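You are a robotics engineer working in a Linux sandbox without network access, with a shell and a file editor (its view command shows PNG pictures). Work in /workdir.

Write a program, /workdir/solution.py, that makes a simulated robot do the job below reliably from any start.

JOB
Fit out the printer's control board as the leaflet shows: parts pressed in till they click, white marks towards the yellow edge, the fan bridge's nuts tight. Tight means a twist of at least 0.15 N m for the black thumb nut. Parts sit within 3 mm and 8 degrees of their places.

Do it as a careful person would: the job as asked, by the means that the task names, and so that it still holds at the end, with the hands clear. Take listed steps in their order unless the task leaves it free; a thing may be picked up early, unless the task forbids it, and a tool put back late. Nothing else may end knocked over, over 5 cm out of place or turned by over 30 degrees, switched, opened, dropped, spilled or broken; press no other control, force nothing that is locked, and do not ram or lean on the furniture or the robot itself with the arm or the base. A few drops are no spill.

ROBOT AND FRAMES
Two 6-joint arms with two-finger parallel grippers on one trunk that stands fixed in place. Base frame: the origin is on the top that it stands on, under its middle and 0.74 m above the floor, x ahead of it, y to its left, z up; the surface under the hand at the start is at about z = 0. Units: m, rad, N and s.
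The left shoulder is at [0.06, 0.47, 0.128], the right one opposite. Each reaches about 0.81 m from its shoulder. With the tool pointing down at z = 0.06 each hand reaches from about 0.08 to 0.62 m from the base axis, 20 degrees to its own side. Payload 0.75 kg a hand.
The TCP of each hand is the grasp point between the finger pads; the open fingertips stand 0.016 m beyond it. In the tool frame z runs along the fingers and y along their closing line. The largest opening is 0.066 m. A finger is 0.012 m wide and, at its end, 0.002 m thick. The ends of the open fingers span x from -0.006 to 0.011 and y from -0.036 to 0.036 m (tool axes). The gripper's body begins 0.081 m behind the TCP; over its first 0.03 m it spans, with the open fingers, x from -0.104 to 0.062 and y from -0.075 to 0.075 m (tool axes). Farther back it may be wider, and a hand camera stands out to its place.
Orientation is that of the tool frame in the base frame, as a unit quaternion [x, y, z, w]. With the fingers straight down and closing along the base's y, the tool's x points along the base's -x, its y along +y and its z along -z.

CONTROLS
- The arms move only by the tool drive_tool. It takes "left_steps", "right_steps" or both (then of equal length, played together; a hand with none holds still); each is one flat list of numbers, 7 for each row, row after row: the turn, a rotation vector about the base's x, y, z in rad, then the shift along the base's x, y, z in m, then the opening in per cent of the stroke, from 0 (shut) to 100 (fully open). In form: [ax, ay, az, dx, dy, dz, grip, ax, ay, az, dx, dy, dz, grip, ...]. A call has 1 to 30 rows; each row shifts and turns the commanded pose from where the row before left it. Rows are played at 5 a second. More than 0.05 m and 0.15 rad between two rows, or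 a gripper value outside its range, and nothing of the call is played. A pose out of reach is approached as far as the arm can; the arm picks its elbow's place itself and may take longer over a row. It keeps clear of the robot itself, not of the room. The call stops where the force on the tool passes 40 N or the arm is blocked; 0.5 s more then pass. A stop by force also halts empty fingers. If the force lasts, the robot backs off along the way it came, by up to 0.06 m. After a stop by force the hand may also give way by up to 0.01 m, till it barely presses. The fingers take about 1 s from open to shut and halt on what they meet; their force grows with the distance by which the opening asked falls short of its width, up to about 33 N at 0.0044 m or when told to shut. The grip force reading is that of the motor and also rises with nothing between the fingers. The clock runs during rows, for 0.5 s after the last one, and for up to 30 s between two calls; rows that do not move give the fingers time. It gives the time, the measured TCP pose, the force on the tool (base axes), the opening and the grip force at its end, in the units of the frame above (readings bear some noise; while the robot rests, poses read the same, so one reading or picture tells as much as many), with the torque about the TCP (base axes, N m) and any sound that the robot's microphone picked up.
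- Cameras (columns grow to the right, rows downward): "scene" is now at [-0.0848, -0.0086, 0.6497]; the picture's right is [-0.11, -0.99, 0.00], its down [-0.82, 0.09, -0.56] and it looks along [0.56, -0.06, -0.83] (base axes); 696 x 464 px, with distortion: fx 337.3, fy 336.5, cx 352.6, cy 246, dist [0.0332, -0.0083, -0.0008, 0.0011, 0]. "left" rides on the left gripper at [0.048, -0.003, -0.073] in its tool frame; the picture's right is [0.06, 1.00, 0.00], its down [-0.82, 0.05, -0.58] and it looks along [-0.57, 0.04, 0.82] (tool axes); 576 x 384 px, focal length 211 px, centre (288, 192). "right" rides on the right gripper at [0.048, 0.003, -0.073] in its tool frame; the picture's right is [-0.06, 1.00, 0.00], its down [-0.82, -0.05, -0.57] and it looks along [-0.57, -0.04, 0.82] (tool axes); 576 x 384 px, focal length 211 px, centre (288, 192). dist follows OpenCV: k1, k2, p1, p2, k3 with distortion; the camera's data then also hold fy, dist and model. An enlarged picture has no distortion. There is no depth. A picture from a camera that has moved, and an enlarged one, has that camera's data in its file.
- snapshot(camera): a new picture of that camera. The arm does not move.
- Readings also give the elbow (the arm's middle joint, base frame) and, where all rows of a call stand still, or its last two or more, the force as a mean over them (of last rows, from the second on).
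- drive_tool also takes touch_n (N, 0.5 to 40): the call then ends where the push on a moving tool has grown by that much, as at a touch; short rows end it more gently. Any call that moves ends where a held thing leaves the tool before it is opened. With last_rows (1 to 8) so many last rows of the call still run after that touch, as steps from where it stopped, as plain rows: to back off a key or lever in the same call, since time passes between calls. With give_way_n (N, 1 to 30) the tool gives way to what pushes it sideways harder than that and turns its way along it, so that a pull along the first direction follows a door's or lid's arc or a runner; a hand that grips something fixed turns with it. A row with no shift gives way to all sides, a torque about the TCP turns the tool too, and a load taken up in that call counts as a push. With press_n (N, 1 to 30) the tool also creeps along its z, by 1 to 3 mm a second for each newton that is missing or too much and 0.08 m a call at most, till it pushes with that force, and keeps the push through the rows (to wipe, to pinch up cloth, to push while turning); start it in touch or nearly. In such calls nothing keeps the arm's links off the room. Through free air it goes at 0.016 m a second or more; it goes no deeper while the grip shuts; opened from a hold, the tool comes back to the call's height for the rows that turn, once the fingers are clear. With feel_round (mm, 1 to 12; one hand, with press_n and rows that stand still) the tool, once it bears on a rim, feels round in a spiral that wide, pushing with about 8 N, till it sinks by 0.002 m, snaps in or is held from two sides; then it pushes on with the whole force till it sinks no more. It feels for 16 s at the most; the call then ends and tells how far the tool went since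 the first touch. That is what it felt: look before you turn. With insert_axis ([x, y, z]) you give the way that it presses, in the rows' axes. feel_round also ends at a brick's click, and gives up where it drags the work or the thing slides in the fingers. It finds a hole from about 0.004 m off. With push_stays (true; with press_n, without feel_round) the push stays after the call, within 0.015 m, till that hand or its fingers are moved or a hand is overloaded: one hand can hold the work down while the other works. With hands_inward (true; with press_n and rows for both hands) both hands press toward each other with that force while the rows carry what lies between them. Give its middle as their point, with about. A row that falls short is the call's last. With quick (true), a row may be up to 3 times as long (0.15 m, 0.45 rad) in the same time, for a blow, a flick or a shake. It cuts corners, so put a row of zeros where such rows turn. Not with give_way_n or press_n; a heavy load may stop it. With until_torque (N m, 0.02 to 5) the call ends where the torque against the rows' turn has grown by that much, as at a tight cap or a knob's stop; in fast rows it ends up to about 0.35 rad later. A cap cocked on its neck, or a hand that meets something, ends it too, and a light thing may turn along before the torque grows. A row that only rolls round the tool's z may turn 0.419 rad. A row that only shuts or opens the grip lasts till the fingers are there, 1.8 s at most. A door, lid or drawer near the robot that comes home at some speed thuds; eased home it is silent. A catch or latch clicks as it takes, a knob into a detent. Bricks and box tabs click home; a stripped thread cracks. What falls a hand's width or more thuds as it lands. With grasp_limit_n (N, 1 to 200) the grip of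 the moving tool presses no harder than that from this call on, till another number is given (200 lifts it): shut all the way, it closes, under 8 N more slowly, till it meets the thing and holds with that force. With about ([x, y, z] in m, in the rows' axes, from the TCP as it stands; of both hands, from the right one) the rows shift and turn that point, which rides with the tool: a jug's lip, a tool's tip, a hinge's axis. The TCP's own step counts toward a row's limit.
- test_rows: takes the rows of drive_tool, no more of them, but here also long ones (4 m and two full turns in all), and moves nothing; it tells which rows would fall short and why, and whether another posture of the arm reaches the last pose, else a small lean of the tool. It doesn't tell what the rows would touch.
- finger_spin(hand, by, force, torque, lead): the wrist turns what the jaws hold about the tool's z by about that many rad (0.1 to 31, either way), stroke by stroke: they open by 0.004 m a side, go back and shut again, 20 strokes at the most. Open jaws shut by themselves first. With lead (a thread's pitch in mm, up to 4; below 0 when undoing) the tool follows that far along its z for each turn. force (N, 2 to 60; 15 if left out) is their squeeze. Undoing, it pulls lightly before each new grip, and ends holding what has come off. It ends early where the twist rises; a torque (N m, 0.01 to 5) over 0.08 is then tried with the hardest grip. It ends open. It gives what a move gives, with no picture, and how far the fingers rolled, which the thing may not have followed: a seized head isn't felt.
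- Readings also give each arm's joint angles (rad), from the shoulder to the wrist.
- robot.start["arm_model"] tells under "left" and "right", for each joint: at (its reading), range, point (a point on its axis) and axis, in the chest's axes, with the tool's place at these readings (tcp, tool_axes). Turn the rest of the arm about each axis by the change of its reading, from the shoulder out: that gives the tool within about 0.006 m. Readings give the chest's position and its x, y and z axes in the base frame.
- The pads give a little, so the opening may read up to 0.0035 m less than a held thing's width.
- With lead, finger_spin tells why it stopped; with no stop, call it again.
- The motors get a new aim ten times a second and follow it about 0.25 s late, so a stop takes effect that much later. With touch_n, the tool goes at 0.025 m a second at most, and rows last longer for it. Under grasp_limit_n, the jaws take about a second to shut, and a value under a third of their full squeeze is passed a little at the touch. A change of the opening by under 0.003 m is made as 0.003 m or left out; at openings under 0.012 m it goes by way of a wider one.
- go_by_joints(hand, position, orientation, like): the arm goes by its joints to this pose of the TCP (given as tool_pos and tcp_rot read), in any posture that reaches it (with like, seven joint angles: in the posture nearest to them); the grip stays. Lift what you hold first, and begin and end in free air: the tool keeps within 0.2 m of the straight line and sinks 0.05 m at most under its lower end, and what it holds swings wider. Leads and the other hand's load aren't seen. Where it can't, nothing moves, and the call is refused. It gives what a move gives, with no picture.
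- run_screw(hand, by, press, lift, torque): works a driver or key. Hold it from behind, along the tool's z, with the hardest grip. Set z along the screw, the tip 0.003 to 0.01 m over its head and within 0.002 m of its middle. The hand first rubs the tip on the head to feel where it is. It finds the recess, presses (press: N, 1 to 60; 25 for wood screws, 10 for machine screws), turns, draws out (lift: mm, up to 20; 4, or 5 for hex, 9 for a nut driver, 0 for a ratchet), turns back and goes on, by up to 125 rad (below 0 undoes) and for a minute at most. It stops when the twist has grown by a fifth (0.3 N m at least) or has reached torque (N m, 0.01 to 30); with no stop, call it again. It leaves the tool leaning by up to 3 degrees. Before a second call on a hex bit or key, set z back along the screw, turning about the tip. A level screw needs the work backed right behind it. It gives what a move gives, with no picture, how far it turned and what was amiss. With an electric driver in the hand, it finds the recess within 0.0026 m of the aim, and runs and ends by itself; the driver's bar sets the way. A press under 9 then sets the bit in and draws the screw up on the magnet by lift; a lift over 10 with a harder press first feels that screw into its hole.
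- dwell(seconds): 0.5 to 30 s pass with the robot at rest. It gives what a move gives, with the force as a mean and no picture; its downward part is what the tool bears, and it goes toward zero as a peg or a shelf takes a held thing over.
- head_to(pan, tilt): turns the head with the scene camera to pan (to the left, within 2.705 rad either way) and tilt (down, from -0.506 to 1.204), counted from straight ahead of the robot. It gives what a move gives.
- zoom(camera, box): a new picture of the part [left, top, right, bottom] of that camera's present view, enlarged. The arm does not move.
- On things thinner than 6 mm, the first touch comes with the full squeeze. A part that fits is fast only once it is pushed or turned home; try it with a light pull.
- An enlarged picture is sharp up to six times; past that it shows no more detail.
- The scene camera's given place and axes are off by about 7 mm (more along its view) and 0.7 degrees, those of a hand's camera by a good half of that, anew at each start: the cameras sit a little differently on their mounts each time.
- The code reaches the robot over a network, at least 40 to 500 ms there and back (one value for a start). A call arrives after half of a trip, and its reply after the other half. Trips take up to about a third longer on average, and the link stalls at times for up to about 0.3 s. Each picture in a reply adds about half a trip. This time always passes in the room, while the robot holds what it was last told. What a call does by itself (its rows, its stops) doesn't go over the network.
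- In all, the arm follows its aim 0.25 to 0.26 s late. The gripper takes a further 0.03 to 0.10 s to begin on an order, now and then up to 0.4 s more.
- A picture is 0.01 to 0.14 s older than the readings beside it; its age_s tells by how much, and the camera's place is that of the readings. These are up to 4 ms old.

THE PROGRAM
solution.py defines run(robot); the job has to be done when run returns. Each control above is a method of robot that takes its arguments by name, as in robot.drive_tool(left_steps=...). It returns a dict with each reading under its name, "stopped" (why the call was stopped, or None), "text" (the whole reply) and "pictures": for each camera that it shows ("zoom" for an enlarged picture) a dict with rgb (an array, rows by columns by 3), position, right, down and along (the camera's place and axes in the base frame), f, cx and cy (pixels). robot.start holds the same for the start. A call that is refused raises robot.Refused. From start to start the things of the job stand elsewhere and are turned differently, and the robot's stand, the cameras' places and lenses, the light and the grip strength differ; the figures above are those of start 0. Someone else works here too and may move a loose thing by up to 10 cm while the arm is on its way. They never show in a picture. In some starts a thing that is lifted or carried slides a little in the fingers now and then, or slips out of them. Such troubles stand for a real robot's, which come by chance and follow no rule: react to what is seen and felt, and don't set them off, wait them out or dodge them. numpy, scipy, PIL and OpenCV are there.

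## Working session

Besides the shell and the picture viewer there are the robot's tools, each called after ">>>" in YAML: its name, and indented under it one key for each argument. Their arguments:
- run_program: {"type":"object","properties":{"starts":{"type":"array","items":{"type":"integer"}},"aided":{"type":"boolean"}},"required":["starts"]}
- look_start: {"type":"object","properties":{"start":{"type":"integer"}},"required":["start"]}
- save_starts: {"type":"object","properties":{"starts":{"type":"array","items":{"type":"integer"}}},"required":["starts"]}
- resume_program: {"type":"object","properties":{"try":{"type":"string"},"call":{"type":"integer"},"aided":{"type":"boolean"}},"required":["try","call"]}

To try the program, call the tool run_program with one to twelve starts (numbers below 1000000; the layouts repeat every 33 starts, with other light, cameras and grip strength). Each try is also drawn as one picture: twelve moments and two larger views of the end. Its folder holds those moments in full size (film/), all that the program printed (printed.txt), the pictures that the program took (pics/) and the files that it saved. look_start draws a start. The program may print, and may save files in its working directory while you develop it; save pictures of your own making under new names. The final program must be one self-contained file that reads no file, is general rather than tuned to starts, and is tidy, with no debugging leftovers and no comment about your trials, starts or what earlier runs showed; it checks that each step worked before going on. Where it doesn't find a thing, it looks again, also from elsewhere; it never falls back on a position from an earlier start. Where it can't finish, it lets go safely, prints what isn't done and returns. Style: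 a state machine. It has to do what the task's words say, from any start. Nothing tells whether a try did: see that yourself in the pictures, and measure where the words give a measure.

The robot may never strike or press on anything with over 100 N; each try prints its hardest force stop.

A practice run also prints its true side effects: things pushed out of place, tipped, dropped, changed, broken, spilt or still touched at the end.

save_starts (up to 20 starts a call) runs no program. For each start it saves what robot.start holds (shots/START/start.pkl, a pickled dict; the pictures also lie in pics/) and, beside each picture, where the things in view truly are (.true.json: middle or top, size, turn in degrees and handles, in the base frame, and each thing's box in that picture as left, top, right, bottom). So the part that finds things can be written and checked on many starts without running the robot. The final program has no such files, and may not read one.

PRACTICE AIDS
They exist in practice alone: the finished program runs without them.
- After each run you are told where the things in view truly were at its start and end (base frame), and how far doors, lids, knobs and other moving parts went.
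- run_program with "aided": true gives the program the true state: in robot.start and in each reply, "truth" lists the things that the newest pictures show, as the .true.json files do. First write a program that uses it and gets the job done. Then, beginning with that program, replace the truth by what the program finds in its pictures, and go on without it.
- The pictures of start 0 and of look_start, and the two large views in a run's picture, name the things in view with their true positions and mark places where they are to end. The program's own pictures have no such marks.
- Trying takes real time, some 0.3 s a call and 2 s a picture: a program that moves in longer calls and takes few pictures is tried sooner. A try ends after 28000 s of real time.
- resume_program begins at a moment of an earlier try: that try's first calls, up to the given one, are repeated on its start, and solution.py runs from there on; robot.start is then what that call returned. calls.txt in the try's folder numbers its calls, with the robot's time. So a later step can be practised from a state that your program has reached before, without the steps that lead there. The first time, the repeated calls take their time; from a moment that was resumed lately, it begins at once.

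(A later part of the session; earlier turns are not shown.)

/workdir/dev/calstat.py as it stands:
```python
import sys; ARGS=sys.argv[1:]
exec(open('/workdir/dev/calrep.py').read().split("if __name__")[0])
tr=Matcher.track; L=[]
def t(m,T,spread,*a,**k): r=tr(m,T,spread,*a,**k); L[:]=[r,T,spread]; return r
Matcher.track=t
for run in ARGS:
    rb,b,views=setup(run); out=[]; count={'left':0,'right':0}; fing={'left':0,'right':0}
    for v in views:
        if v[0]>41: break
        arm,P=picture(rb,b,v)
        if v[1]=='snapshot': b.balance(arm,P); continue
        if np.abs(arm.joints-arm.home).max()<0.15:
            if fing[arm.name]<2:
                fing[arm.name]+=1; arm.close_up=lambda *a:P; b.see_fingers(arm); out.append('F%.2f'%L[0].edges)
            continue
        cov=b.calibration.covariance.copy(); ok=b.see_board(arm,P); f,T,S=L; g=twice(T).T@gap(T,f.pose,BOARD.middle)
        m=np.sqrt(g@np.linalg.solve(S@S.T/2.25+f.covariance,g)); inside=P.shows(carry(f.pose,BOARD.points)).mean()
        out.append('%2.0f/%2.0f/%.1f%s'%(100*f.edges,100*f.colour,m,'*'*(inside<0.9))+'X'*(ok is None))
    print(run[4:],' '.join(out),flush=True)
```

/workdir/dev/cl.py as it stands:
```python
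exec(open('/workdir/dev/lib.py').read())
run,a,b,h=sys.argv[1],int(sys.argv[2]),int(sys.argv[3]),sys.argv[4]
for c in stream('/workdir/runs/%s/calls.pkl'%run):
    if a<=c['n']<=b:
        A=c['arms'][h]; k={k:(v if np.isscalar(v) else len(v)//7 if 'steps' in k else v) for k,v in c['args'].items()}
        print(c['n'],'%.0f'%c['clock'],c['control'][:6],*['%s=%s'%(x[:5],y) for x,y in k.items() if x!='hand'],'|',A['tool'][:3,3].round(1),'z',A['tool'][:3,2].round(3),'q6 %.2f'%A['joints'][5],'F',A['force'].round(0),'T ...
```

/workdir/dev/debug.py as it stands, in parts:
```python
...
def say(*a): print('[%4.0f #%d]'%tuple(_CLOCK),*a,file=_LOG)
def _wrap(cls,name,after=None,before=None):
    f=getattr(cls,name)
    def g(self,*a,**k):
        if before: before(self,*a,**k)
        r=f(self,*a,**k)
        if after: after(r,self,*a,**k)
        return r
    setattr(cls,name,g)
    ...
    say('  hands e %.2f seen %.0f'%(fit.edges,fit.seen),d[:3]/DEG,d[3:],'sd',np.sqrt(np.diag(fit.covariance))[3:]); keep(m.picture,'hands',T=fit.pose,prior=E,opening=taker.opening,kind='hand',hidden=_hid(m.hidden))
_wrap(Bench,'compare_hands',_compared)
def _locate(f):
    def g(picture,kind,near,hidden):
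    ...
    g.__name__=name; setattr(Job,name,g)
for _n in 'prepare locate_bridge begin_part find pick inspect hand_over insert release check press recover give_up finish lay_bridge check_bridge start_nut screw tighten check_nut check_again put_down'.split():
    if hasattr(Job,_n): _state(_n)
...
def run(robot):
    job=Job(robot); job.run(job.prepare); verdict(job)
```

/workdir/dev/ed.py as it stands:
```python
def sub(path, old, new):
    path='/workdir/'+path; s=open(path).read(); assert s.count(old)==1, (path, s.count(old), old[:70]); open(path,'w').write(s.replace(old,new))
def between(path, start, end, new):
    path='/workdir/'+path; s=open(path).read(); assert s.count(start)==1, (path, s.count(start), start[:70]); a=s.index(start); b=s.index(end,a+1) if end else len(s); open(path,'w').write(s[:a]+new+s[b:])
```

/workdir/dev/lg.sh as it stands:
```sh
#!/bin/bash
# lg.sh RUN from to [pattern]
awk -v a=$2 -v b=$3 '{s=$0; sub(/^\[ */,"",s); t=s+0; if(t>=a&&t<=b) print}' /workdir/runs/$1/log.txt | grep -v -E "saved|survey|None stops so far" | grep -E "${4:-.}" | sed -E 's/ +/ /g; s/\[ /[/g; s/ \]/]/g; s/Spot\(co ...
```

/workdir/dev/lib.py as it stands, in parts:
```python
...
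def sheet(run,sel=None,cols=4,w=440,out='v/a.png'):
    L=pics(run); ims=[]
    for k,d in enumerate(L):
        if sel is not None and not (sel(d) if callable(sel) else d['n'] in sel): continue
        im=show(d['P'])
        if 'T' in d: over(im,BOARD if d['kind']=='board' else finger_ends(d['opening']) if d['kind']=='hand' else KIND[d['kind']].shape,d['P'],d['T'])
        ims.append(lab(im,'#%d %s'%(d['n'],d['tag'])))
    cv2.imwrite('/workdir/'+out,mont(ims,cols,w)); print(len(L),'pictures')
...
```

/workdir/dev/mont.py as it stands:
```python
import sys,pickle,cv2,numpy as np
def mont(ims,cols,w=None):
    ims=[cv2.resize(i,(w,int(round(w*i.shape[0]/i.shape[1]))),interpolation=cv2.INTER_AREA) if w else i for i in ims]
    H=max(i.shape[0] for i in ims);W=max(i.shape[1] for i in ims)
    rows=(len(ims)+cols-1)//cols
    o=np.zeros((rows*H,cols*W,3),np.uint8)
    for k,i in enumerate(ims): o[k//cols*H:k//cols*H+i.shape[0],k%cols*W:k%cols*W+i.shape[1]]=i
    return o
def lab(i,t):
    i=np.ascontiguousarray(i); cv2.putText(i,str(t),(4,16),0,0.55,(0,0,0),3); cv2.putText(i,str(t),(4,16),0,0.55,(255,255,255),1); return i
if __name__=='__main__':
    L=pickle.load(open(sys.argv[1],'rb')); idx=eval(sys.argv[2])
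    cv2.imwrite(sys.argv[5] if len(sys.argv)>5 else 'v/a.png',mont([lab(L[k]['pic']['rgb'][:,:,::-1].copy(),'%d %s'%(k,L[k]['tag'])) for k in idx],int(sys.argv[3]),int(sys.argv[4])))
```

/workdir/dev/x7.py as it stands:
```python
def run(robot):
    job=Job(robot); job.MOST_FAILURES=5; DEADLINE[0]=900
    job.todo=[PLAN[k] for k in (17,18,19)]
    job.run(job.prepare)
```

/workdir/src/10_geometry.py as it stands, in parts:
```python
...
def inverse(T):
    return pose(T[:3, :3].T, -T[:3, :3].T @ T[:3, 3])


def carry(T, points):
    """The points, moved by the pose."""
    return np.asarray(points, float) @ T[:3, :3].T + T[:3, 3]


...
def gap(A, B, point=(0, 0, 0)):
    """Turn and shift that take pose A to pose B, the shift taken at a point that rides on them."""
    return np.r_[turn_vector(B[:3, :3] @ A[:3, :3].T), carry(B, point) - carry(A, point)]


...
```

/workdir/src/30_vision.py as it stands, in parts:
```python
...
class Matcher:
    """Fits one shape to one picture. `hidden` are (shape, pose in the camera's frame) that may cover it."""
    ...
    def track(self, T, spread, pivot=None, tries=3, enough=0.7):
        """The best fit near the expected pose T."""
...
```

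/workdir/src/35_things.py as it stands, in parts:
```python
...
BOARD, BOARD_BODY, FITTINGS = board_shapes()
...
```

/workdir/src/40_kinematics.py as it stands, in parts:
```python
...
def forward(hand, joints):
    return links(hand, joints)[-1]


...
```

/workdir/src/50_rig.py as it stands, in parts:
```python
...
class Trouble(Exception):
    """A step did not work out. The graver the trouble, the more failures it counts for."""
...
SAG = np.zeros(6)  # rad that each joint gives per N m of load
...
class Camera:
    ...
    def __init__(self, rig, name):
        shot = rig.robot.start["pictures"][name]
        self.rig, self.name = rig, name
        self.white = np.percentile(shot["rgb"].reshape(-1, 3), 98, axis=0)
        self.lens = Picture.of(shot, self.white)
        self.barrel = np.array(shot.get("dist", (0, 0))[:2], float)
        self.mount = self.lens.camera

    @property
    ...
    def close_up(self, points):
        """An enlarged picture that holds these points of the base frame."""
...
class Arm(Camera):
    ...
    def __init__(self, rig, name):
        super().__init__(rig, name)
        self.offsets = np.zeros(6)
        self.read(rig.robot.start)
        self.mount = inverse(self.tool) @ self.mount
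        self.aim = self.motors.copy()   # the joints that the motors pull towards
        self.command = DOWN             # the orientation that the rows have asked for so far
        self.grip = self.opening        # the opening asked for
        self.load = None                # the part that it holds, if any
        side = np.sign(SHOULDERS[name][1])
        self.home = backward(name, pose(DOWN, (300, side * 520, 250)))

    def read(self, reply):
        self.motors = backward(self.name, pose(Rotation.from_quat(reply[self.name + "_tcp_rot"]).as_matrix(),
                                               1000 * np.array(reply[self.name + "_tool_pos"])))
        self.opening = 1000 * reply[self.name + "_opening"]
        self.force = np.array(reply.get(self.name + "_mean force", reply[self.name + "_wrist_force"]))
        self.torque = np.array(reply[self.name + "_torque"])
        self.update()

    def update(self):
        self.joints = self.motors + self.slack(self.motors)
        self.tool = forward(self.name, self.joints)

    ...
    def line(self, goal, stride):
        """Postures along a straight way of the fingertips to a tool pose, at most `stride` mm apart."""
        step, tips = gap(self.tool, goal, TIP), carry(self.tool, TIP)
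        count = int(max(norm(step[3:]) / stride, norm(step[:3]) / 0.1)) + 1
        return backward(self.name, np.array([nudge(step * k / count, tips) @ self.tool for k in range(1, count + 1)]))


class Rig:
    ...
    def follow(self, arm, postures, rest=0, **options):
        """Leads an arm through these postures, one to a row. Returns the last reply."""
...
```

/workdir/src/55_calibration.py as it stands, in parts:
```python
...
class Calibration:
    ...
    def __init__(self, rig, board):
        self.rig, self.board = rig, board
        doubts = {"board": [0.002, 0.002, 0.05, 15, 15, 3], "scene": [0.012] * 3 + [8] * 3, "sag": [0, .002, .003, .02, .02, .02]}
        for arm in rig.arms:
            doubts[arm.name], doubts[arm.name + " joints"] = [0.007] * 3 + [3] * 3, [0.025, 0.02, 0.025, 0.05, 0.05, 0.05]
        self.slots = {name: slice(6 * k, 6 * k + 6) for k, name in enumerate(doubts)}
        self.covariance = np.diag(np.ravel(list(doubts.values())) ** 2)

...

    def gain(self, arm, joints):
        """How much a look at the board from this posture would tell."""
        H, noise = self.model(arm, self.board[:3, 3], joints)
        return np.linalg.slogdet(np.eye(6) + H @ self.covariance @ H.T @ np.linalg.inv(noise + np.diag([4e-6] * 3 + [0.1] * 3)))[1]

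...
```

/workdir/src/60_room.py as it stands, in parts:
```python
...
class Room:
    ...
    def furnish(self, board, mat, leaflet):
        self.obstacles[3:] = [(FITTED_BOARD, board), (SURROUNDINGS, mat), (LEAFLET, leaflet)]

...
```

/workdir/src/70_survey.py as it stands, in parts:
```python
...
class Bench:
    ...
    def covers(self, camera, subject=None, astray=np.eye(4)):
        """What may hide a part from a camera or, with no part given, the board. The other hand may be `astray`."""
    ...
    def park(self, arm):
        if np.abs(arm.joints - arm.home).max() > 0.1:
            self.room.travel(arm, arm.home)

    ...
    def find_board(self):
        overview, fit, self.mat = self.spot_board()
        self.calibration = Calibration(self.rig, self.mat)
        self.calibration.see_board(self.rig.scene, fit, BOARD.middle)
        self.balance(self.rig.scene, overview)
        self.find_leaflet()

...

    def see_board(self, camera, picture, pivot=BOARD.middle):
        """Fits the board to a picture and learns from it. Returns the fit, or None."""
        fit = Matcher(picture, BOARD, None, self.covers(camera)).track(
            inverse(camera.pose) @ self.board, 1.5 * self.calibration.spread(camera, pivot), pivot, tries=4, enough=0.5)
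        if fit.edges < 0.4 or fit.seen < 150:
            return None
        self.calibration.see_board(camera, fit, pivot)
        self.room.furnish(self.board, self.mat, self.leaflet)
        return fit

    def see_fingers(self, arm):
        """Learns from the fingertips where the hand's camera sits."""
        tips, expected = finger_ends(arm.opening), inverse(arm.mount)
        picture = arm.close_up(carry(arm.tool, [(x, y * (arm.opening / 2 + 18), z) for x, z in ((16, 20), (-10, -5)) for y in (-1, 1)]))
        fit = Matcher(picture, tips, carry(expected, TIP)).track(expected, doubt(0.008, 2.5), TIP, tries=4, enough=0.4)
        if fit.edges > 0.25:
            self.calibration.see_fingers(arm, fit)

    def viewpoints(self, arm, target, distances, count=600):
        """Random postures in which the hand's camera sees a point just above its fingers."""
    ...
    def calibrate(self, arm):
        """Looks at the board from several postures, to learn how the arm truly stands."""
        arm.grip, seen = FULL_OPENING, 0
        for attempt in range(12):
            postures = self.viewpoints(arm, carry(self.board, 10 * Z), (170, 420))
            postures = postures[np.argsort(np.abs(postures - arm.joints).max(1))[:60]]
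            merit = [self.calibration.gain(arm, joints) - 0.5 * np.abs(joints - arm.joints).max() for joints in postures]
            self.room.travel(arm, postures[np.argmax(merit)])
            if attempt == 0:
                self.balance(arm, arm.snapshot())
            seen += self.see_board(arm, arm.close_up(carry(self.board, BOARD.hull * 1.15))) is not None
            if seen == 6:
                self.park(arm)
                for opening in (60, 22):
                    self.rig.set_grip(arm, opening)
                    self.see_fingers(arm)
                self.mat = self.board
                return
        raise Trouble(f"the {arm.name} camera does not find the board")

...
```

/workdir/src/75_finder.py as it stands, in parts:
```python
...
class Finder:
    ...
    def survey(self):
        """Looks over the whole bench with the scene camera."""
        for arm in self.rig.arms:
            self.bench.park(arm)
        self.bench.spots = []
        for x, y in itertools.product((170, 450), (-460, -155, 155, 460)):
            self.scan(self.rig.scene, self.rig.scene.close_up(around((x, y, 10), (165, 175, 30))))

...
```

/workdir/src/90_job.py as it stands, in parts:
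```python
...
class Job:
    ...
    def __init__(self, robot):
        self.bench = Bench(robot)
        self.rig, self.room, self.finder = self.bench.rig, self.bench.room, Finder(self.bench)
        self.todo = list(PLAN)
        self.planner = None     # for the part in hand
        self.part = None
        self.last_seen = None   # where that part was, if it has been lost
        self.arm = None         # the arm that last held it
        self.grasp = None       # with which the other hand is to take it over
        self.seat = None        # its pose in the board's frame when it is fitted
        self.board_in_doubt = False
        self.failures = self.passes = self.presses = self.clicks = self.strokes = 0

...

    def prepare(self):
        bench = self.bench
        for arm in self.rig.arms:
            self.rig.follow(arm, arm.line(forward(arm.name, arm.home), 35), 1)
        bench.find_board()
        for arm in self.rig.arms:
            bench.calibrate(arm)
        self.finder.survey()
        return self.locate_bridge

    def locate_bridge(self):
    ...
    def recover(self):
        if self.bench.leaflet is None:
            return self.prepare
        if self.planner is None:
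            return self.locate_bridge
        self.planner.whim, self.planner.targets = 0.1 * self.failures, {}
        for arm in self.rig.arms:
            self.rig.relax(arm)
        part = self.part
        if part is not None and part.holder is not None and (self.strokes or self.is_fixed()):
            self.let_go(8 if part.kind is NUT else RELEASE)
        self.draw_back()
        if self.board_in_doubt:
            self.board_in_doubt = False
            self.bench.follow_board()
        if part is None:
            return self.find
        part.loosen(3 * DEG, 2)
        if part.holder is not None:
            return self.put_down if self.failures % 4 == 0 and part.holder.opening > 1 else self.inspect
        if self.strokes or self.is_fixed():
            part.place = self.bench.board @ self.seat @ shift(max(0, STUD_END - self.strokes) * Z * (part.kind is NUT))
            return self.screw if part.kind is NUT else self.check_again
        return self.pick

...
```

```bash
cd /workdir && sed -i "s/'\*'\*(inside<0.9)/'*'*int(inside<0.9)/" dev/calstat.py; export OMP_NUM_THREADS=1 OPENBLAS_NUM_THREADS=1; (python3 dev/calstat.py $(ls runs | grep -E "^03[67]") > /tmp/a.txt 2>&1 &  python3 dev/calstat.py $(ls runs | grep -E "^03[89]") > /tmp/b.txt 2>&1; wait); cat /tmp/a.txt /tmp/b.txt | sed 's/start//'
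```

```text
33 62/89/1.6* 62/93/3.2 60/91/2.7* 65/80/3.1 60/93/3.3 61/92/1.9 F0.79 F0.79 67/83/1.4* 73/80/1.5* 73/94/3.7 61/90/1.9* 69/74/2.6 66/93/2.1*  0/ 0/0.0*X  0/ 0/0.0*X
34 66/86/1.8* 69/92/1.7 64/89/2.6* 68/93/0.6 69/95/1.4 66/92/1.8  0/ 0/0.0*X  0/ 0/0.0*X 65/77/1.4 78/90/4.7 65/93/3.2 68/90/2.9* 69/91/1.6* 63/93/0.9*  0/ 0/0.0*X
35 71/71/1.7* 85/92/1.9 75/88/1.2 78/94/2.3* 73/92/1.1* 83/94/2.1  0/ 0/0.0*X  0/ 0/0.0*X 66/82/1.2* 67/78/2.2* 64/93/2.6 69/93/3.2 67/85/2.7 66/95/1.2  0/ 0/0.0*X
36 59/67/2.2* 66/91/1.7 58/85/2.9 60/87/2.1* 59/84/1.2 58/91/0.6*  0/ 0/0.0*X  0/ 0/0.0*X 76/84/1.3* 77/77/2.7* 77/93/2.6 77/66/3.9 71/92/2.4 77/92/2.2  0/ 0/0.0*X
37 73/82/0.9* 80/93/2.6 77/93/3.3* 81/92/2.0 78/96/3.8 74/90/2.6  0/ 0/0.0*X  0/ 0/0.0*X 65/71/0.9* 76/89/3.3 65/90/3.0 64/93/2.1* 63/92/2.2* 60/92/0.4*  0/ 0/0.0*X
38 72/92/1.3* 75/93/2.0* 78/93/1.5 74/94/2.1 75/95/1.3 75/92/2.0*  0/ 0/0.0*X  0/ 0/0.0*X 65/85/2.3 76/95/2.2 74/70/3.3 67/94/2.2 69/92/1.8* 72/95/1.0  0/ 0/0.0*X  0/ 0/0.0*X
39 61/76/2.0* 69/92/1.5 61/89/1.5* 60/84/1.2 60/92/1.3* 56/94/1.1*  0/ 0/0.0*X  0/ 0/0.0*X 75/85/2.0 73/90/1.5 78/91/0.6 73/94/2.0 76/92/1.1 78/92/1.0 F0.83 F0.81
40 61/71/1.3* 68/94/1.7 61/86/1.5 65/92/1.3* 57/90/1.3* 63/95/1.7  0/ 0/0.0*X  0/ 0/0.0*X 73/82/2.2* 71/93/2.0* 72/66/2.2 68/91/1.7 74/93/1.4 73/94/1.3  0/ 0/0.0*X
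41 67/69/1.5* 74/94/1.5 65/89/1.2 70/91/1.9* 62/94/0.7* 75/94/1.3 F0.81 F0.79 56/79/1.3* 61/90/2.4* 62/73/3.1 59/91/2.7 59/74/1.9 61/93/1.5*  0/ 0/0.0*X
42 73/70/1.4* 83/97/1.2 74/75/2.2 79/93/1.8* 75/82/0.8 74/86/1.6  0/ 0/0.0*X  0/ 0/0.0*X 72/68/3.1* 83/95/3.6 76/73/1.0 72/93/1.8 76/89/1.7 76/94/1.2*  0/ 0/0.0*X  0/ 0/0.0*X
43 73/96/2.8* 72/91/2.4 74/94/2.6* 72/86/2.5 80/92/1.7 78/95/1.2  0/ 0/0.0*X  0/ 0/0.0*X 75/62/2.0 77/95/3.6* 82/90/2.2 74/79/3.9 72/92/2.2* 73/95/3.5 F0.80
44 65/91/2.6* 68/93/2.2 66/89/1.2* 66/85/2.6 70/84/1.3* 69/93/0.8*  0/ 0/0.0*X  0/ 0/0.0*X 66/71/2.3* 67/80/2.4 68/53/3.0* 66/78/3.7 72/61/1.3* 68/85/2.6 F0.85
45 73/78/2.3* 73/93/3.6 69/84/3.1 73/95/2.1 74/94/1.6 71/90/1.8  0/ 0/0.0*X  0/ 0/0.0*X 72/89/2.3* 85/90/3.1 75/66/3.6 75/92/2.4 81/94/3.3 78/93/1.6 F0.85
46 67/71/1.0* 71/95/1.6 64/87/1.0 68/95/1.2* 63/91/0.6* 73/94/1.3 F0.82 F0.80 62/82/2.2* 69/87/2.5* 63/93/2.2 66/76/2.8 63/89/2.1 65/92/0.8  0/ 0/0.0*X
47 73/68/0.8 70/92/0.6* 73/95/1.6* 73/82/2.5 74/95/1.8* 71/85/2.3  0/ 0/0.0*X  0/ 0/0.0*X 65/91/2.4 69/87/2.4* 69/93/2.4 70/92/1.5 67/87/1.5 71/88/1.6  0/ 0/0.0*X
48 72/78/2.3* 80/95/1.0 74/91/1.7* 70/79/1.3 72/95/2.1 74/92/0.8*  0/ 0/0.0*X  0/ 0/0.0*X 72/77/2.2* 83/90/3.0 73/92/3.2 73/92/1.2 73/93/1.3* 76/92/1.1  0/ 0/0.0*X  0/ 0/0.0*X
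50 71/94/1.4* 71/91/1.0* 76/94/1.8 80/94/2.2 71/95/1.7* 72/70/2.3 F0.84 F0.80 66/85/1.4 67/93/2.9 61/83/2.2 68/96/2.0 67/92/1.3 62/85/1.8* F0.88
53 76/63/1.1 72/92/1.5* 67/93/0.7 68/89/1.2 75/93/2.3 71/93/1.4* F0.83 F0.84 74/60/1.3 76/93/3.0* 75/91/1.3 82/95/0.9 69/74/1.9 69/92/1.5* F0.80
56 75/62/1.8 67/94/1.7* 64/90/4.4 64/91/1.5 71/95/0.9 66/94/1.9 F0.81 F0.82 64/80/1.2* 71/92/2.0* 73/54/2.1 72/94/0.9* 67/83/1.6 76/96/1.3 F0.80
57 74/64/2.2* 75/91/1.6* 71/92/1.9 68/84/1.5 77/95/1.5 72/93/1.6 F0.82 F0.78 65/77/2.0* 70/88/2.2* 71/47/2.8 70/78/0.8 75/89/2.2 64/93/0.9 F0.82
76 70/94/3.1* 69/91/1.7 69/90/2.0* 71/83/1.7 72/96/0.9 68/94/1.3 F0.84 F0.83 72/56/1.8 72/93/3.7* 67/82/4.4* 81/87/5.0 65/91/2.4* 68/93/1.5 F0.83
77 69/94/2.1 71/94/2.6 67/86/1.5* 68/85/0.7* 68/80/2.3 69/91/2.3 F0.81 F0.76 63/61/2.8 58/94/3.9 58/71/2.5* 61/79/3.6 59/89/3.9 63/84/4.3 F0.85 F0.82
78 79/64/1.9 78/94/2.4* 74/94/0.7 72/90/1.9 78/95/1.2 74/94/1.2* F0.84 F0.81 74/65/2.9 70/91/4.7* 71/92/2.8 79/92/2.5 64/86/4.4 65/92/2.0* F0.82
80 76/63/1.5 76/94/2.3* 79/96/1.5* 76/84/2.0 75/87/1.9* 76/85/1.7 F0.78 F0.79 72/91/2.3 75/86/1.0* 81/93/2.5* 71/90/1.3 81/94/1.6 69/89/2.6 F0.78
49 68/89/2.0* 71/92/2.3* 74/94/2.5 77/92/3.1 71/94/1.5* 69/83/3.3 F0.82 F0.82 70/78/1.7* 78/92/2.6 73/91/1.9* 74/85/1.6 70/89/2.5 72/95/2.4* F0.81
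51 71/67/2.2* 79/93/2.3* 73/75/1.7 79/74/1.8 77/88/0.9* 78/94/1.7 F0.82 F0.83 64/81/1.4* 75/86/1.6* 69/91/2.0 70/50/1.4* 70/89/2.3 68/92/0.7 F0.83
52 61/82/1.5* 69/93/1.2 66/91/1.8* 69/94/2.2 68/75/3.7 66/92/4.0 F0.83 F0.80 69/77/1.3* 75/77/2.3* 75/92/1.7* 73/92/1.0 75/97/2.0 70/93/0.5* F0.85
54 73/70/1.3* 82/95/2.4 71/88/2.5 78/93/2.6* 73/91/1.5* 77/95/2.5 F0.78 F0.79 67/80/1.5* 73/90/3.2* 72/93/2.5 71/76/2.0 70/87/2.6 76/93/0.9 F0.81
55 64/70/2.0* 68/93/2.7 65/86/2.1 67/93/1.7 63/93/1.4* 67/93/1.0 F0.85 F0.83 73/89/1.3* 79/93/3.4* 77/61/1.8 77/93/0.6* 76/88/1.9 78/92/2.2 F0.80 F0.81
58 75/73/1.5* 70/91/1.5 72/92/3.3* 70/87/2.6 74/94/2.5 75/94/0.9 F0.84 F0.84 68/67/0.9 70/90/2.7 73/92/2.1 76/72/3.0 68/95/2.1* 70/93/2.7 F0.82 F0.82
59 50/60/2.6* 73/91/7.4 66/90/11.0 55/87/6.9 41/89/16.0* 12/43/1.9X 29/84/12.2X 36/85/9.0X 13/42/2.2X 30/83/13.6X 20/42/5.3X 31/83/10.2X F0.17 F0.30 30/40/11.6X
60 77/58/1.4* 73/71/0.7* 74/90/1.4* 81/94/1.7 69/92/1.5 73/73/1.5* 72/95/0.7 F0.81 F0.81 67/54/1.0* 62/92/3.0 65/70/4.3* 61/75/1.9* 62/91/1.6* 60/88/1.4*
```

```bash
cd /workdir && cat > /tmp/e.py <<'EOF'
exec(open('/workdir/dev/ed.py').read())
F='src/50_rig.py'
sub(F,"        self.mount = self.lens.camera\n","        self.mount = self.given_mount = self.lens.camera\n")
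sub(F,"        self.mount = inverse(self.tool) @ self.mount\n","        self.mount = self.given_mount = inverse(self.tool) @ self.mount\n")
F='src/55_calibration.py'
sub(F,'''        for arm in rig.arms:
            doubts[arm.name], doubts[arm.name + " joints"] = [0.007] * 3 + [3] * 3, [0.025, 0.02, 0.025, 0.05, 0.05, 0.05]
''','''        rig.scene.mount, SAG[:] = rig.scene.given_mount, 0
        for arm in rig.arms:
            doubts[arm.name], doubts[arm.name + " joints"] = [0.007] * 3 + [3] * 3, [0.025, 0.02, 0.025, 0.05, 0.05, 0.05]
            arm.mount, arm.offsets = arm.given_mount, np.zeros(6)
            arm.update()
''')
sub(F,'''    def gain(self, arm, joints):''','''    def surprise(self, camera, fit, pivot):
        """By how many standard deviations a fit of the board differs from what was expected."""
        error, spread = gap(np.eye(4), inverse(self.board) @ camera.pose @ fit.pose, pivot), self.spread(camera, pivot)
        return np.sqrt(error @ np.linalg.solve(spread @ spread.T + fit.covariance, error))

    def gain(self, arm, joints):''')
F='src/70_survey.py'
between(F,"    def see_board(self, camera, picture, pivot=BOARD.middle):","    def see_fingers",'''    def see_board(self, arm):
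        """Fits the board to a picture and learns from it. Says whether it was made out."""
        picture, spread = arm.close_up(carry(self.board, BOARD.hull * 1.15)), 1.5 * self.calibration.spread(arm, BOARD.middle)
        fit = Matcher(picture, BOARD, None, self.covers(arm)).track(inverse(arm.pose) @ self.board, spread, tries=5, enough=0.68)
        if fit.edges < 0.54 or fit.seen < 1500:
            return False
        if self.calibration.surprise(arm, fit, BOARD.middle) > 7:
            raise Trouble(f"the views of the {arm.name} camera do not agree")
        self.calibration.see_board(arm, fit, BOARD.middle)
        self.room.furnish(self.board, self.mat, self.leaflet)
        return True

''')
sub(F,'''            postures = self.viewpoints(arm, carry(self.board, 10 * Z), (170, 420))
''','''            postures = self.viewpoints(arm, carry(self.board, 10 * Z), (170 if seen else 270, 420))
''')
sub(F,"            seen += self.see_board(arm, arm.close_up(carry(self.board, BOARD.hull * 1.15))) is not None\n","            seen += self.see_board(arm)\n")
sub(F,'''        """Looks at the board from several postures, to learn how the arm truly stands."""''','''        """Looks at the board from several postures, first from afar, to learn how the arm truly stands."""''')
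F='src/90_job.py'
sub(F,'''    def prepare(self):
        bench = self.bench
        for arm in self.rig.arms:
            self.rig.follow(arm, arm.line(forward(arm.name, arm.home), 35), 1)
        bench.find_board()
        for arm in self.rig.arms:
            bench.calibrate(arm)
        self.finder.survey()
        return self.locate_bridge
''','''    def clear_view(self):
        """Takes both hands straight out to the sides."""
        for arm in self.rig.arms:
            self.rig.follow(arm, arm.line(forward(arm.name, arm.home), 35), 1)
        return self.calibrate

    def calibrate(self):
        for arm in self.rig.arms:
            self.bench.park(arm)
        self.bench.find_board()
        for arm in self.rig.arms:
            self.bench.calibrate(arm)
        self.calibrated = True
        self.finder.survey()
        return self.locate_bridge
''')
sub(F,"        if self.bench.leaflet is None:\n            return self.prepare\n","        if not self.calibrated:\n            return self.calibrate\n")
sub(F,"        self.board_in_doubt = False\n        self.failures = self.passes","        self.calibrated = self.board_in_doubt = False\n        self.failures = self.passes")
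sub(F,"job.run(job.prepare)","job.run(job.clear_view)")
sub('dev/debug.py',"job.run(job.prepare)","job.run(job.clear_view)")
sub('dev/x7.py',"job.run(job.prepare)","job.run(job.clear_view)")
sub('dev/debug.py',"'prepare locate_bridge","'calibrate locate_bridge")
sub('dev/debug.py',"_wrap(Bench,'compare_hands',_compared)","_wrap(Bench,'compare_hands',_compared)\n_wrap(Calibration,'surprise',lambda r,s,c,fit,p:say('  board view',c.name,'e %.2f c %.2f seen %.0f surprise %.1f'%(fit.edges,fit.colour,fit.seen,r)))")
EOF
python3 /tmp/e.py; grep -n "see_board" src/*.py; grep -n "STATE begin_part fan" runs/039_start58/log.txt; grep -E "bridge" runs/039_start58/log.txt | head -8 | cut -c1-200
```

```text
src/55_calibration.py:51:    def see_board(self, camera, fit, pivot):
src/70_survey.py:144:        self.calibration.see_board(self.rig.scene, fit, BOARD.middle)
src/70_survey.py:166:            self.calibration.see_board(scene, fit, BOARD.middle)
src/70_survey.py:193:    def see_board(self, arm):
src/70_survey.py:201:        self.calibration.see_board(arm, fit, BOARD.middle)
src/70_survey.py:240:            seen += self.see_board(arm)
1039:[2045 #1203] STATE begin_part fan bridge cpu 86
[  82 #49] STATE locate_bridge blue driver cpu 6
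[  90 #51]  bridge Spot(colour='black', at=array([229.08, 219.  ,  10.  ]), area=751.0) e 0.19 c 0.72 None
[  94 #53]  bridge Spot(colour='black', at=array([432.92,  61.64,  10.  ]), area=633.0) e 0.14 c 0.84 [435.83  93.13  13.95]
[2045 #1203] STATE begin_part fan bridge cpu 86
[2045 #1203] STATE find fan bridge cpu 86
[2045 #1203] STATE pick fan bridge cpu 86
[2052 #1206]   watch right fan bridge OK e 0.85 c 0.96 seen 571 sure 0  turned 0.2 side 1.5 depth -0.4 (raw -0.3 0.0deg) sd 0.9
[2066 #1216] TROUBLE the fan bridge was missed
```

```bash
cd /workdir && W=200 dev/lg.sh 039_start58 2045 2200 | head -70; python3 dev/cl.py 039_start58 1204 1218 right
```

```text
[2045 #1203] STATE begin_part fan bridge cpu 86
[2045 #1203] STATE find fan bridge cpu 86
[2045 #1203] STATE pick fan bridge cpu 86
[2045 #1203] first grasp right z [0. 0.5 -0.87] y [-1. 0. 0.] tip [0. -9.37 8.59] w 40.0 c 1.79 lean 30 slant 14
[2052 #1206] watch right fan bridge OK e 0.85 c 0.96 seen 571 sure 0 turned 0.2 side 1.5 depth -0.4 (raw -0.3 0.0deg) sd 0.9
[2052 #1206] afloat -1.0 -> -0.8
[2055 #1208] settled False [0.06 0.13 -0.25 -2.24 -1.17 -1.99]
[2060 #1212] settled False [0.5 -0.3 -0.15 -2.79 -2.22 -0.75]
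[2063 #1214] grip right 0.0 -> 44.5
[2064 #1215] grip right 52.0 -> 52.1
[2066 #1216] TROUBLE the fan bridge was missed
[2066 #1216] STATE recover fan bridge cpu 86
[2068 #1218] STATE find fan bridge cpu 86
[2079 #1221] look around [436.97 91.88 10.]
[2083 #1223] bridge 'black', ([439.5 , 65.19, 10.]), area=1231.0) e 0.17 c 0.91 None
[2086 #1225] bridge 'black', ([441.69, 124.44, 10.]), area=1234.0) e 0.87 c 1.00 [438.68 93.2 14.68]
[2086 #1225] STATE pick fan bridge cpu 88
[2086 #1225] first grasp right z [0. 0.5 -0.87] y [-1. 0. 0.] tip [0. -9.37 8.59] w 40.0 c 1.84 lean 30 slant 14
[2098 #1229] watch right fan bridge OK e 0.84 c 0.93 seen 562 sure 0 turned 0.4 side 2.2 depth -0.2 (raw -0.2 0.1deg) sd 0.9
[2098 #1229] afloat -1.1 -> -0.9
[2101 #1231] settled False [0.49 -0.06 -0.12 -2.59 -0.72 -1.09]
[2105 #1234] settled True [-0.07 0.08 0.02 -0.2 0.51 0.74]
[2108 #1236] grip right 0.0 -> 44.5
[2109 #1237] grip right 52.0 -> 52.4
[2111 #1238] TROUBLE the fan bridge was missed
[2111 #1238] STATE recover fan bridge cpu 89
[2113 #1240] STATE find fan bridge cpu 89
[2124 #1243] look around [440.15 91.63 10.]
[2126 #1245] bridge 'black', ([440.7 , 127.49, 10.]), area=1101.0) e 0.74 c 0.98 [439.46 93.15 14.45]
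[2126 #1245] STATE pick fan bridge cpu 90
[2126 #1245] first grasp right z [0. 0.5 -0.87] y [-1. 0. 0.] tip [0. -9.37 8.59] w 40.0 c 1.90 lean 30 slant 14
[2139 #1249] watch right fan bridge OK e 0.86 c 0.96 seen 565 sure 0 turned 1.2 side 1.8 depth -0.2 (raw -0.1 0.1deg) sd 0.9
[2139 #1249] afloat -0.6 -> -0.5
[2142 #1251] settled False [-0.2 0.3 -0.12 1.82 0.91 1.95]
[2145 #1254] settled True [0.01 -0.04 0.03 0.7 -0.38 0.4]
[2148 #1256] grip right 0.0 -> 44.1
[2150 #1257] grip right 52.0 -> 51.7
[2152 #1258] TROUBLE the fan bridge was missed
[2152 #1258] STATE recover fan bridge cpu 90
[2154 #1260] STATE find fan bridge cpu 90
[2166 #1264] look around [441.01 92.13 10.]
[2169 #1266] bridge 'black', ([454.49, 138.63, 10.]), area=1977.0) e 0.25 c 0.92 [443.43 100.48 22.57]
[2169 #1266] STATE pick fan bridge cpu 92
[2169 #1266] first grasp right z [0. -0.5 -0.87] y [1. 0. 0.] tip [0. 12.14 6.99] w 40.0 c 1.76 lean 31 slant 14
[2182 #1270] watch right fan bridge OK e 0.86 c 0.98 seen 563 sure 0 turned 1.9 side 11.5 depth -1.8 (raw -0.0 0.0deg) sd 1.0
[2182 #1270] afloat -0.7 -> -0.5
[2184 #1271] TROUBLE the fan bridge is not as it was
[2184 #1271] STATE recover fan bridge cpu 92
[2186 #1273] STATE pick fan bridge cpu 92
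[2186 #1273] first grasp right z [0. -0.5 -0.87] y [1. 0. 0.] tip [0. 9.37 8.59] w 40.0 c 1.96 lean 30 slant 14
[2189 #1276] watch right fan bridge OK e 0.87 c 0.98 seen 568 sure 0 turned 0.1 side 0.3 depth 0.5 (raw +0.1 0.0deg) sd 1.0
[2189 #1276] afloat -1.0 -> -0.7
[2192 #1278] settled False [0.04 -0.38 0.04 -2.16 -2.11 -0.93]
[2195 #1280] settled True [0.05 -0.08 -0.01 0.28 0.66 0.63]
[2197 #1282] grip right 0.0 -> 44.5
[2199 #1283] grip right 52.0 -> 52.1
1204 2051 drive_ right=24 | [425.9  63.6  81.9] z [ 0.2   0.48 -0.85] q6 -0.65 F [2. 2. 2.] T -0.02 o 48.6 
1205 2052 drive_ right=5 | [427.4  69.4  42. ] z [ 0.24  0.48 -0.84] q6 -0.62 F [2. 1. 2.] T 0.02 o 48.6 
1207 2054 drive_ right=2 | [430.3  68.7  40.2] z [ 0.23  0.48 -0.84] q6 -0.65 F [-5. -6. -0.] T 0.00 o 48.6 
1208 2055 drive_ right=2 | [430.9  71.2  46.4] z [ 0.24  0.48 -0.84] q6 -0.63 F [-2. -3. -2.] T -0.10 o 48.6 
1209 2057 drive_ right=5 | [433.5  77.3  29.3] z [ 0.24  0.48 -0.84] q6 -0.63 F [-6. -8.  2.] T 0.08 o 48.6 
1210 2058 drive_ right=2 | [432.2  78.1  29.2] z [ 0.23  0.48 -0.84] q6 -0.64 F [-4. -7.  1.] T -0.03 o 48.6 
1211 2059 drive_ right=2 | [434.3  79.3  33.4] z [ 0.24  0.49 -0.84] q6 -0.63 F [ 1.  2. -2.] T -0.02 o 48.6 
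1212 2060 drive_ right=2 | [435.7  79.3  33.1] z [ 0.25  0.49 -0.84] q6 -0.63 F [ 6.  8. -1.] T 0.01 o 48.6 
1213 2061 drive_ right=2 | [435.6  78.3  29.3] z [ 0.25  0.49 -0.84] q6 -0.64 F [ 0. -0. 10.] T 0.18 o 49.0 
1214 2063 drive_ right=1 | [435.1  78.7  29.3] z [ 0.25  0.49 -0.84] q6 -0.64 F [-1. -1.  6.] T 0.08 o 44.5 
1215 2064 drive_ right=1 | [436.8  78.   30.1] z [ 0.25  0.49 -0.84] q6 -0.63 F [ 0. -0.  1.] T -0.05 o 52.1 
1216 2066 drive_ right=5 | [427.2  56.2  66.4] z [ 0.25  0.48 -0.84] q6 -0.63 F [ 2.  3. -2.] T 0.01 o 52.4 
1217 2067 drive_ left_=2 | [427.4  56.   66.7] z [ 0.25  0.48 -0.84] q6 -0.63 F [ 3.  4. -3.] T 0.00 o 52.4 
1218 2068 drive_ right=2 | [427.5  56.   67. ] z [ 0.25  0.48 -0.84] q6 -0.63 F [ 1.  0. -1.] T -0.03 o 52.4 
```

```bash
cd /workdir && cat > /tmp/t.py <<'EOF'
exec(open('/workdir/dev/lib.py').read())
sheet('039_start58',lambda d:1203<d['n']<1275 or d['n']==53,cols=4,w=480)
EOF
python3 /tmp/t.py
```

```text
364 pictures
```

View /workdir/v/a.png

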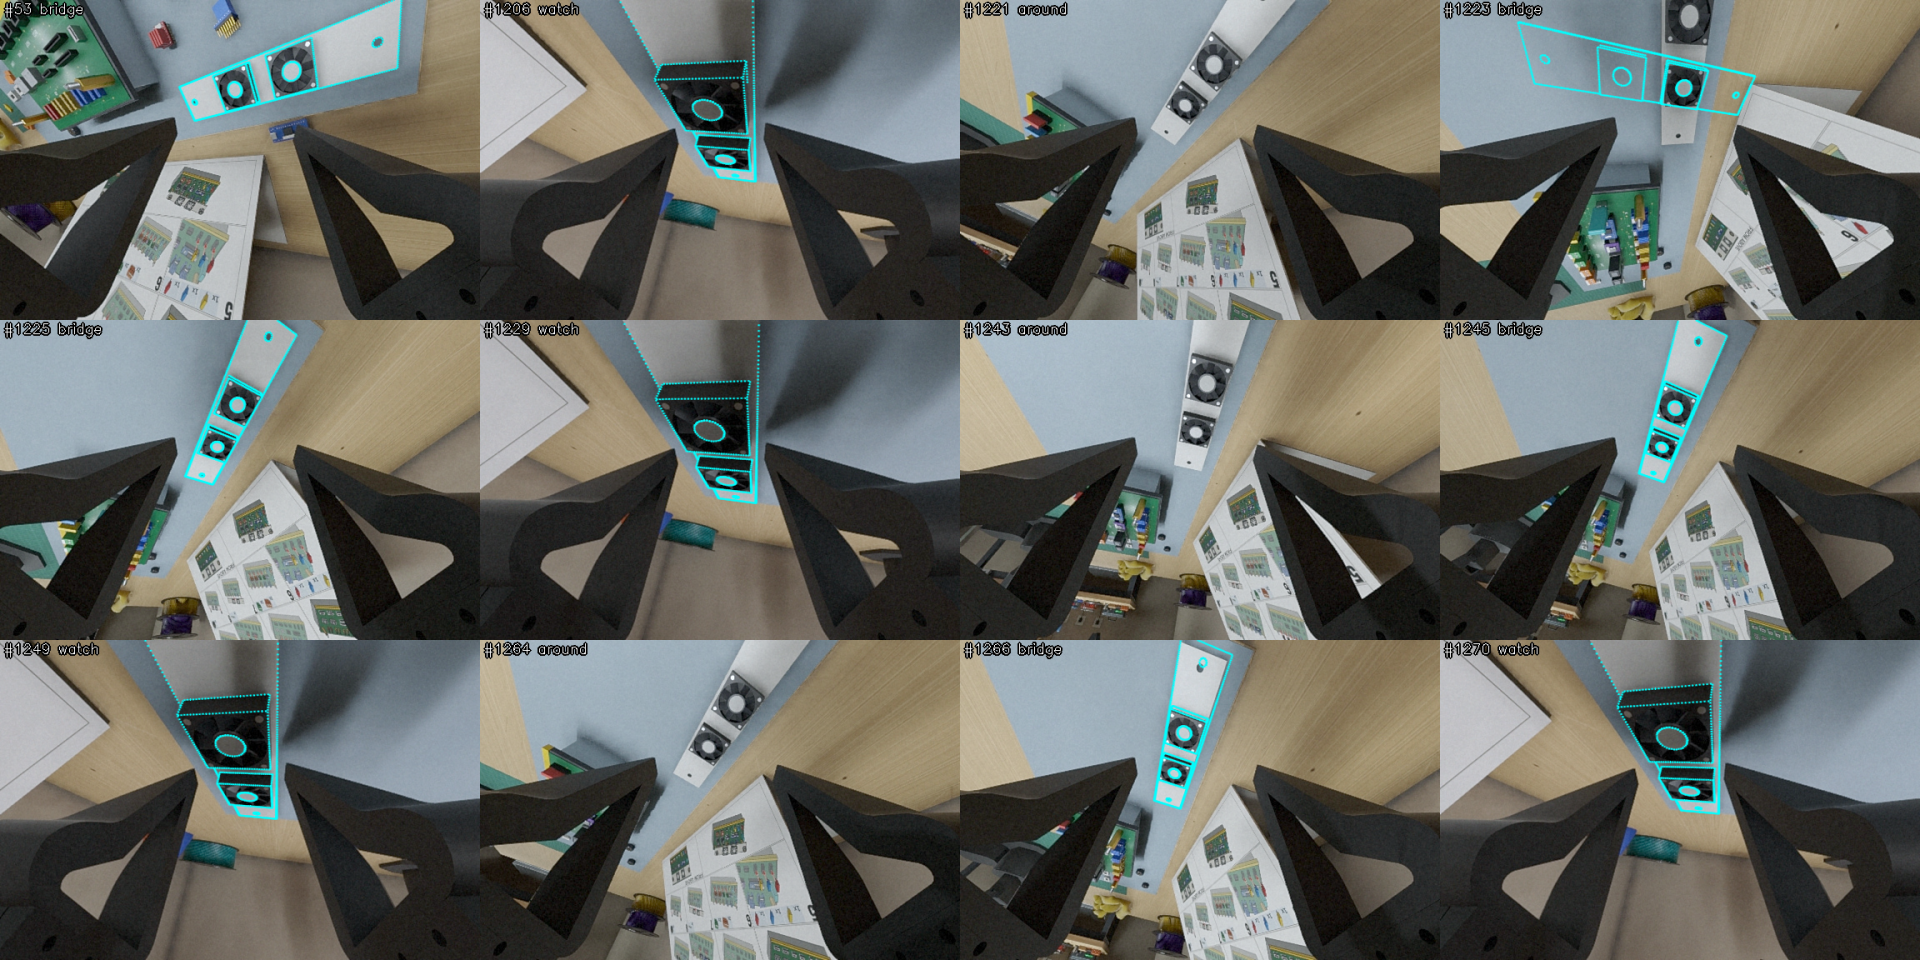

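```bash
cd /workdir && grep -n -E "TROUBLE|STATE begin" runs/039_start52/log.txt | cut -c1-140; W=190 dev/lg.sh 039_start52 330 560 "STATE|grasp|watch|grip|reply|TROUBLE|push|sight|settled|examine|around" | head -120
```

```text
11:[  96 #54] STATE begin_part blue driver cpu 5
72:[ 197 #126] STATE begin_part blue driver cpu 11
119:[ 283 #177] STATE begin_part gold driver cpu 13
165:[ 367 #227] STATE begin_part gold driver cpu 16
188:[ 407 #246] TROUBLE stopped in row 19 (left hand): the held thing left the tool; the commanded pose is now the measured one
191:[ 410 #248] TROUBLE the gold driver has slipped out
225:[ 487 #288] TROUBLE stopped in row 3 (right hand): the held thing left the tool; the commanded pose is now the measured one
228:[ 491 #291] TROUBLE the gold driver has slipped out
255:[ 570 #339] TROUBLE the gold driver was missed
345:[ 886 #512] TROUBLE no gold driver is to be found
364:[ 947 #547] TROUBLE the gold driver is not where it was
439:[1203 #688] TROUBLE the gold driver cannot be taken as it seems to lie
[331 #204] STATE inspect gold driver cpu 15
[331 #205] watch right gold driver OK e 0.75 c 0.85 seen 149 sure 325 turned 0.6 side 0.2 depth -0.0 (raw -0.4 0.0deg) sd 0.9
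[331 #205] next grasp (0.4) None | held z [-0. -0. -1.] y [-0.01 -1. 0.] tip [0.33 -0.09 8.04] w 13.1 c 0.00
[331 #205] STATE insert gold driver cpu 15
[347 #210] watch right gold driver OK e 0.74 c 0.87 seen 148 sure 325 turned 0.2 side 0.0 depth -0.0 (raw -0.3 0.1deg) sd 0.9
[347 #210] sight e 0.64 seen 745 board off [-0.32 0.18 -0.01] [0.11 -0.17 -1.06] => turn [0.02 -0.02 -0.13] end [-1.78 -0.18 6.92]
[352 #215] settled True [-0.2 0.38 -0.41 -0.37 -0.15 0.43]
[357 #219] push 4 F [3.53 4.67 10.58] turn [0.26 -0.04 0.15] end [0.13 -0.14 -2.46] open 11.8
[357 #220] watch right gold driver OK e 0.69 c 0.87 seen 144 sure 325 turned 0.2 side 0.0 depth -0.0 (raw -0.3 0.2deg) sd 0.9
[357 #220] sight e 0.55 seen 741 board off [-0.21 -0.11 0.27] [-0.1 -0.3 -1.09] => turn [0.18 0.24 -0.34] end [0.36 0.03 -2.41]
[359 #221] push 9 F [4.63 5.74 15.58] turn [0.41 0.01 -0.26] end [0. -0.12 -4.29] open 11.8
[360 #222] reply drive_tool None heard: snap
[360 #222] push 14 F [3.8 5.16 17.64] turn [0.41 0. -0.16] end [-0.59 0.01 -6.99] open 11.8
[360 #222] STATE release gold driver cpu 16
[363 #224] grip right 18.0 -> 17.8
[365 #225] STATE check gold driver cpu 16
[365 #226] watch right gold driver OK e 0.67 c 0.90 seen 148 sure 325 turned 0.9 side 0.3 depth -0.3 (raw -0.2 0.1deg) sd 0.9
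[367 #227] STATE begin_part gold driver cpu 16
[367 #227] STATE find gold driver cpu 16
[367 #227] examine 'gold', ([251.12, -317.15, 10.]), area=271.0)
[371 #230] examine 'gold', ([346.25, 186.25, 10.]), area=345.0)
[388 #237] STATE pick gold driver cpu 18
[388 #237] first grasp left z [0. 1. 0.] y [-1. 0. 0.] tip [0. 0.8 2.3] w 21.4 c 1.21 lean 6 slant 0
[397 #240] watch left gold driver OK e 0.81 c 0.97 seen 441 sure 162 turned 0.2 side 0.5 depth 0.2 (raw +0.0 0.0deg) sd 0.8
[398 #241] settled True [-0.2 -0.02 -0.07 0.02 0.77 0.2]
[400 #242] settled True [-0.01 0.11 -0.16 0.36 -0.06 -0.47]
[401 #243] grip left 0.0 -> 20.4
[403 #244] STATE inspect gold driver cpu 18
[403 #245] watch left gold driver OK e 0.81 c 0.95 seen 434 sure 162 turned 0.3 side 0.6 depth -0.1 (raw -1.2 0.0deg) sd 0.9
[403 #245] next grasp (1.1) z [0. 0. -1.] y [0. 1. 0.] tip [-0.4 0. 8.4] w 12.9 c 0.08 | held z [-0. 1. -0.] y [-1. -0. -0.] tip [0.05 0.67 1.47] w 21.6 c 0.00
[403 #245] STATE hand_over gold driver cpu 18
[407 #246] reply drive_tool stopped in row 19 (left hand): the held thing left the tool; the commanded pose is now the measured one heard: thud | stopped in row 19 (left hand): the held thin
[407 #246] TROUBLE stopped in row 19 (left hand): the held thing left the tool; the commanded pose is now the measured one
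[407 #246] STATE recover gold driver cpu 18
[410 #248] STATE inspect gold driver cpu 18
[410 #248] TROUBLE the gold driver has slipped out
[410 #248] STATE recover gold driver cpu 18
[412 #250] STATE find gold driver cpu 18
[416 #252] look around [146. 104.78 10.]
[416 #252] examine 'gold', ([149.05, 183.93, 10.]), area=239.0)
[425 #258] STATE pick gold driver cpu 19
[425 #258] first grasp left z [0. 1. 0.] y [-1. 0. 0.] tip [0. 0.8 -0.9] w 21.4 c 1.24 lean 5 slant 0
[437 #262] watch left gold driver OK e 0.77 c 0.92 seen 442 sure 154 turned 0.4 side 0.0 depth 0.1 (raw +0.0 0.1deg) sd 0.9
[438 #263] settled True [-0.13 0.05 -0.2 0.67 0.69 0.01]
[443 #267] settled True [0.37 0.07 -0.02 0.69 -0.32 0.39]
[444 #268] grip left 0.0 -> 20.4
[446 #269] STATE inspect gold driver cpu 20
[446 #270] watch left gold driver OK e 0.78 c 0.94 seen 433 sure 154 turned 0.6 side 0.3 depth -0.1 (raw -1.0 0.0deg) sd 0.9
[446 #270] next grasp (1.1) z [0. 0. -1.] y [0. 1. 0.] tip [-0.4 0. 8.4] w 12.9 c 0.11 | held z [0. 1. -0.] y [-1. 0. -0.01] tip [0.11 1.37 -1.79] w 21.6 c 0.00
[446 #270] STATE hand_over gold driver cpu 20
[462 #275] watch left gold driver OK e 0.65 c 0.87 seen 438 sure 154 turned 0.9 side 0.0 depth -0.0 (raw -0.3 0.8deg) sd 0.9
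[462 #276] watch right gold driver OK e 0.75 c 0.86 seen 162 sure 154 turned 1.1 side 1.6 depth 0.9 (raw -0.6 0.3deg) sd 0.7
[464 #277] settled True [-0.13 -0.09 0.5 0.37 0.71 1.49]
[469 #281] settled False [0.24 0.3 0.24 1.13 -0.24 -1.03]
[470 #282] grip right 0.0 -> 11.8
[471 #283] grip left 30.6 -> 30.2
[473 #284] STATE inspect gold driver cpu 20
[473 #285] watch right gold driver OK e 0.83 c 0.81 seen 173 sure 154 turned 0.5 side 0.5 depth 0.0 (raw -0.8 0.0deg) sd 0.9
[473 #285] next grasp (0.2) None | held z [0. 0.01 -1.] y [0. 1. 0.01] tip [-1.02 0.06 10.02] w 13.0 c 0.00
[473 #285] STATE insert gold driver cpu 20
[487 #288] reply drive_tool stopped in row 3 (right hand): the held thing left the tool; the commanded pose is now the measured one stopped in row 3 (right hand): the held thing left the too
[487 #288] TROUBLE stopped in row 3 (right hand): the held thing left the tool; the commanded pose is now the measured one
[487 #288] STATE recover gold driver cpu 20
[491 #291] STATE inspect gold driver cpu 20
[491 #291] TROUBLE the gold driver has slipped out
[491 #291] STATE recover gold driver cpu 20
[493 #293] STATE find gold driver cpu 20
[495 #295] look around [384.17 -78.32 73.]
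[495 #295] examine 'gold', ([373.22, -225.31, 10.]), area=214.0)
[510 #308] examine 'gold', ([339.93, 334.94, 10.]), area=358.0)
[534 #317] look around [341.17 -47.39 72.12]
[537 #319] look around [465.78 -137.96 9.18]
[540 #321] look around [340.51 -217.54 9.54]
[540 #321] examine 'gold', ([411.77, -137.6 , 10.]), area=132.0)
[552 #328] STATE pick gold driver cpu 27
[552 #328] first grasp right z [0. -0.26 0.97] y [1. 0. 0.] tip [0. 6.06 4.41] w 21.4 c 8.41 lean 17 slant -40
[559 #331] watch right gold driver OK e 0.59 c 0.82 seen 138 sure 58 turned 1.2 side 1.5 depth -0.9 (raw +0.4 1.1deg) sd 1.1
```

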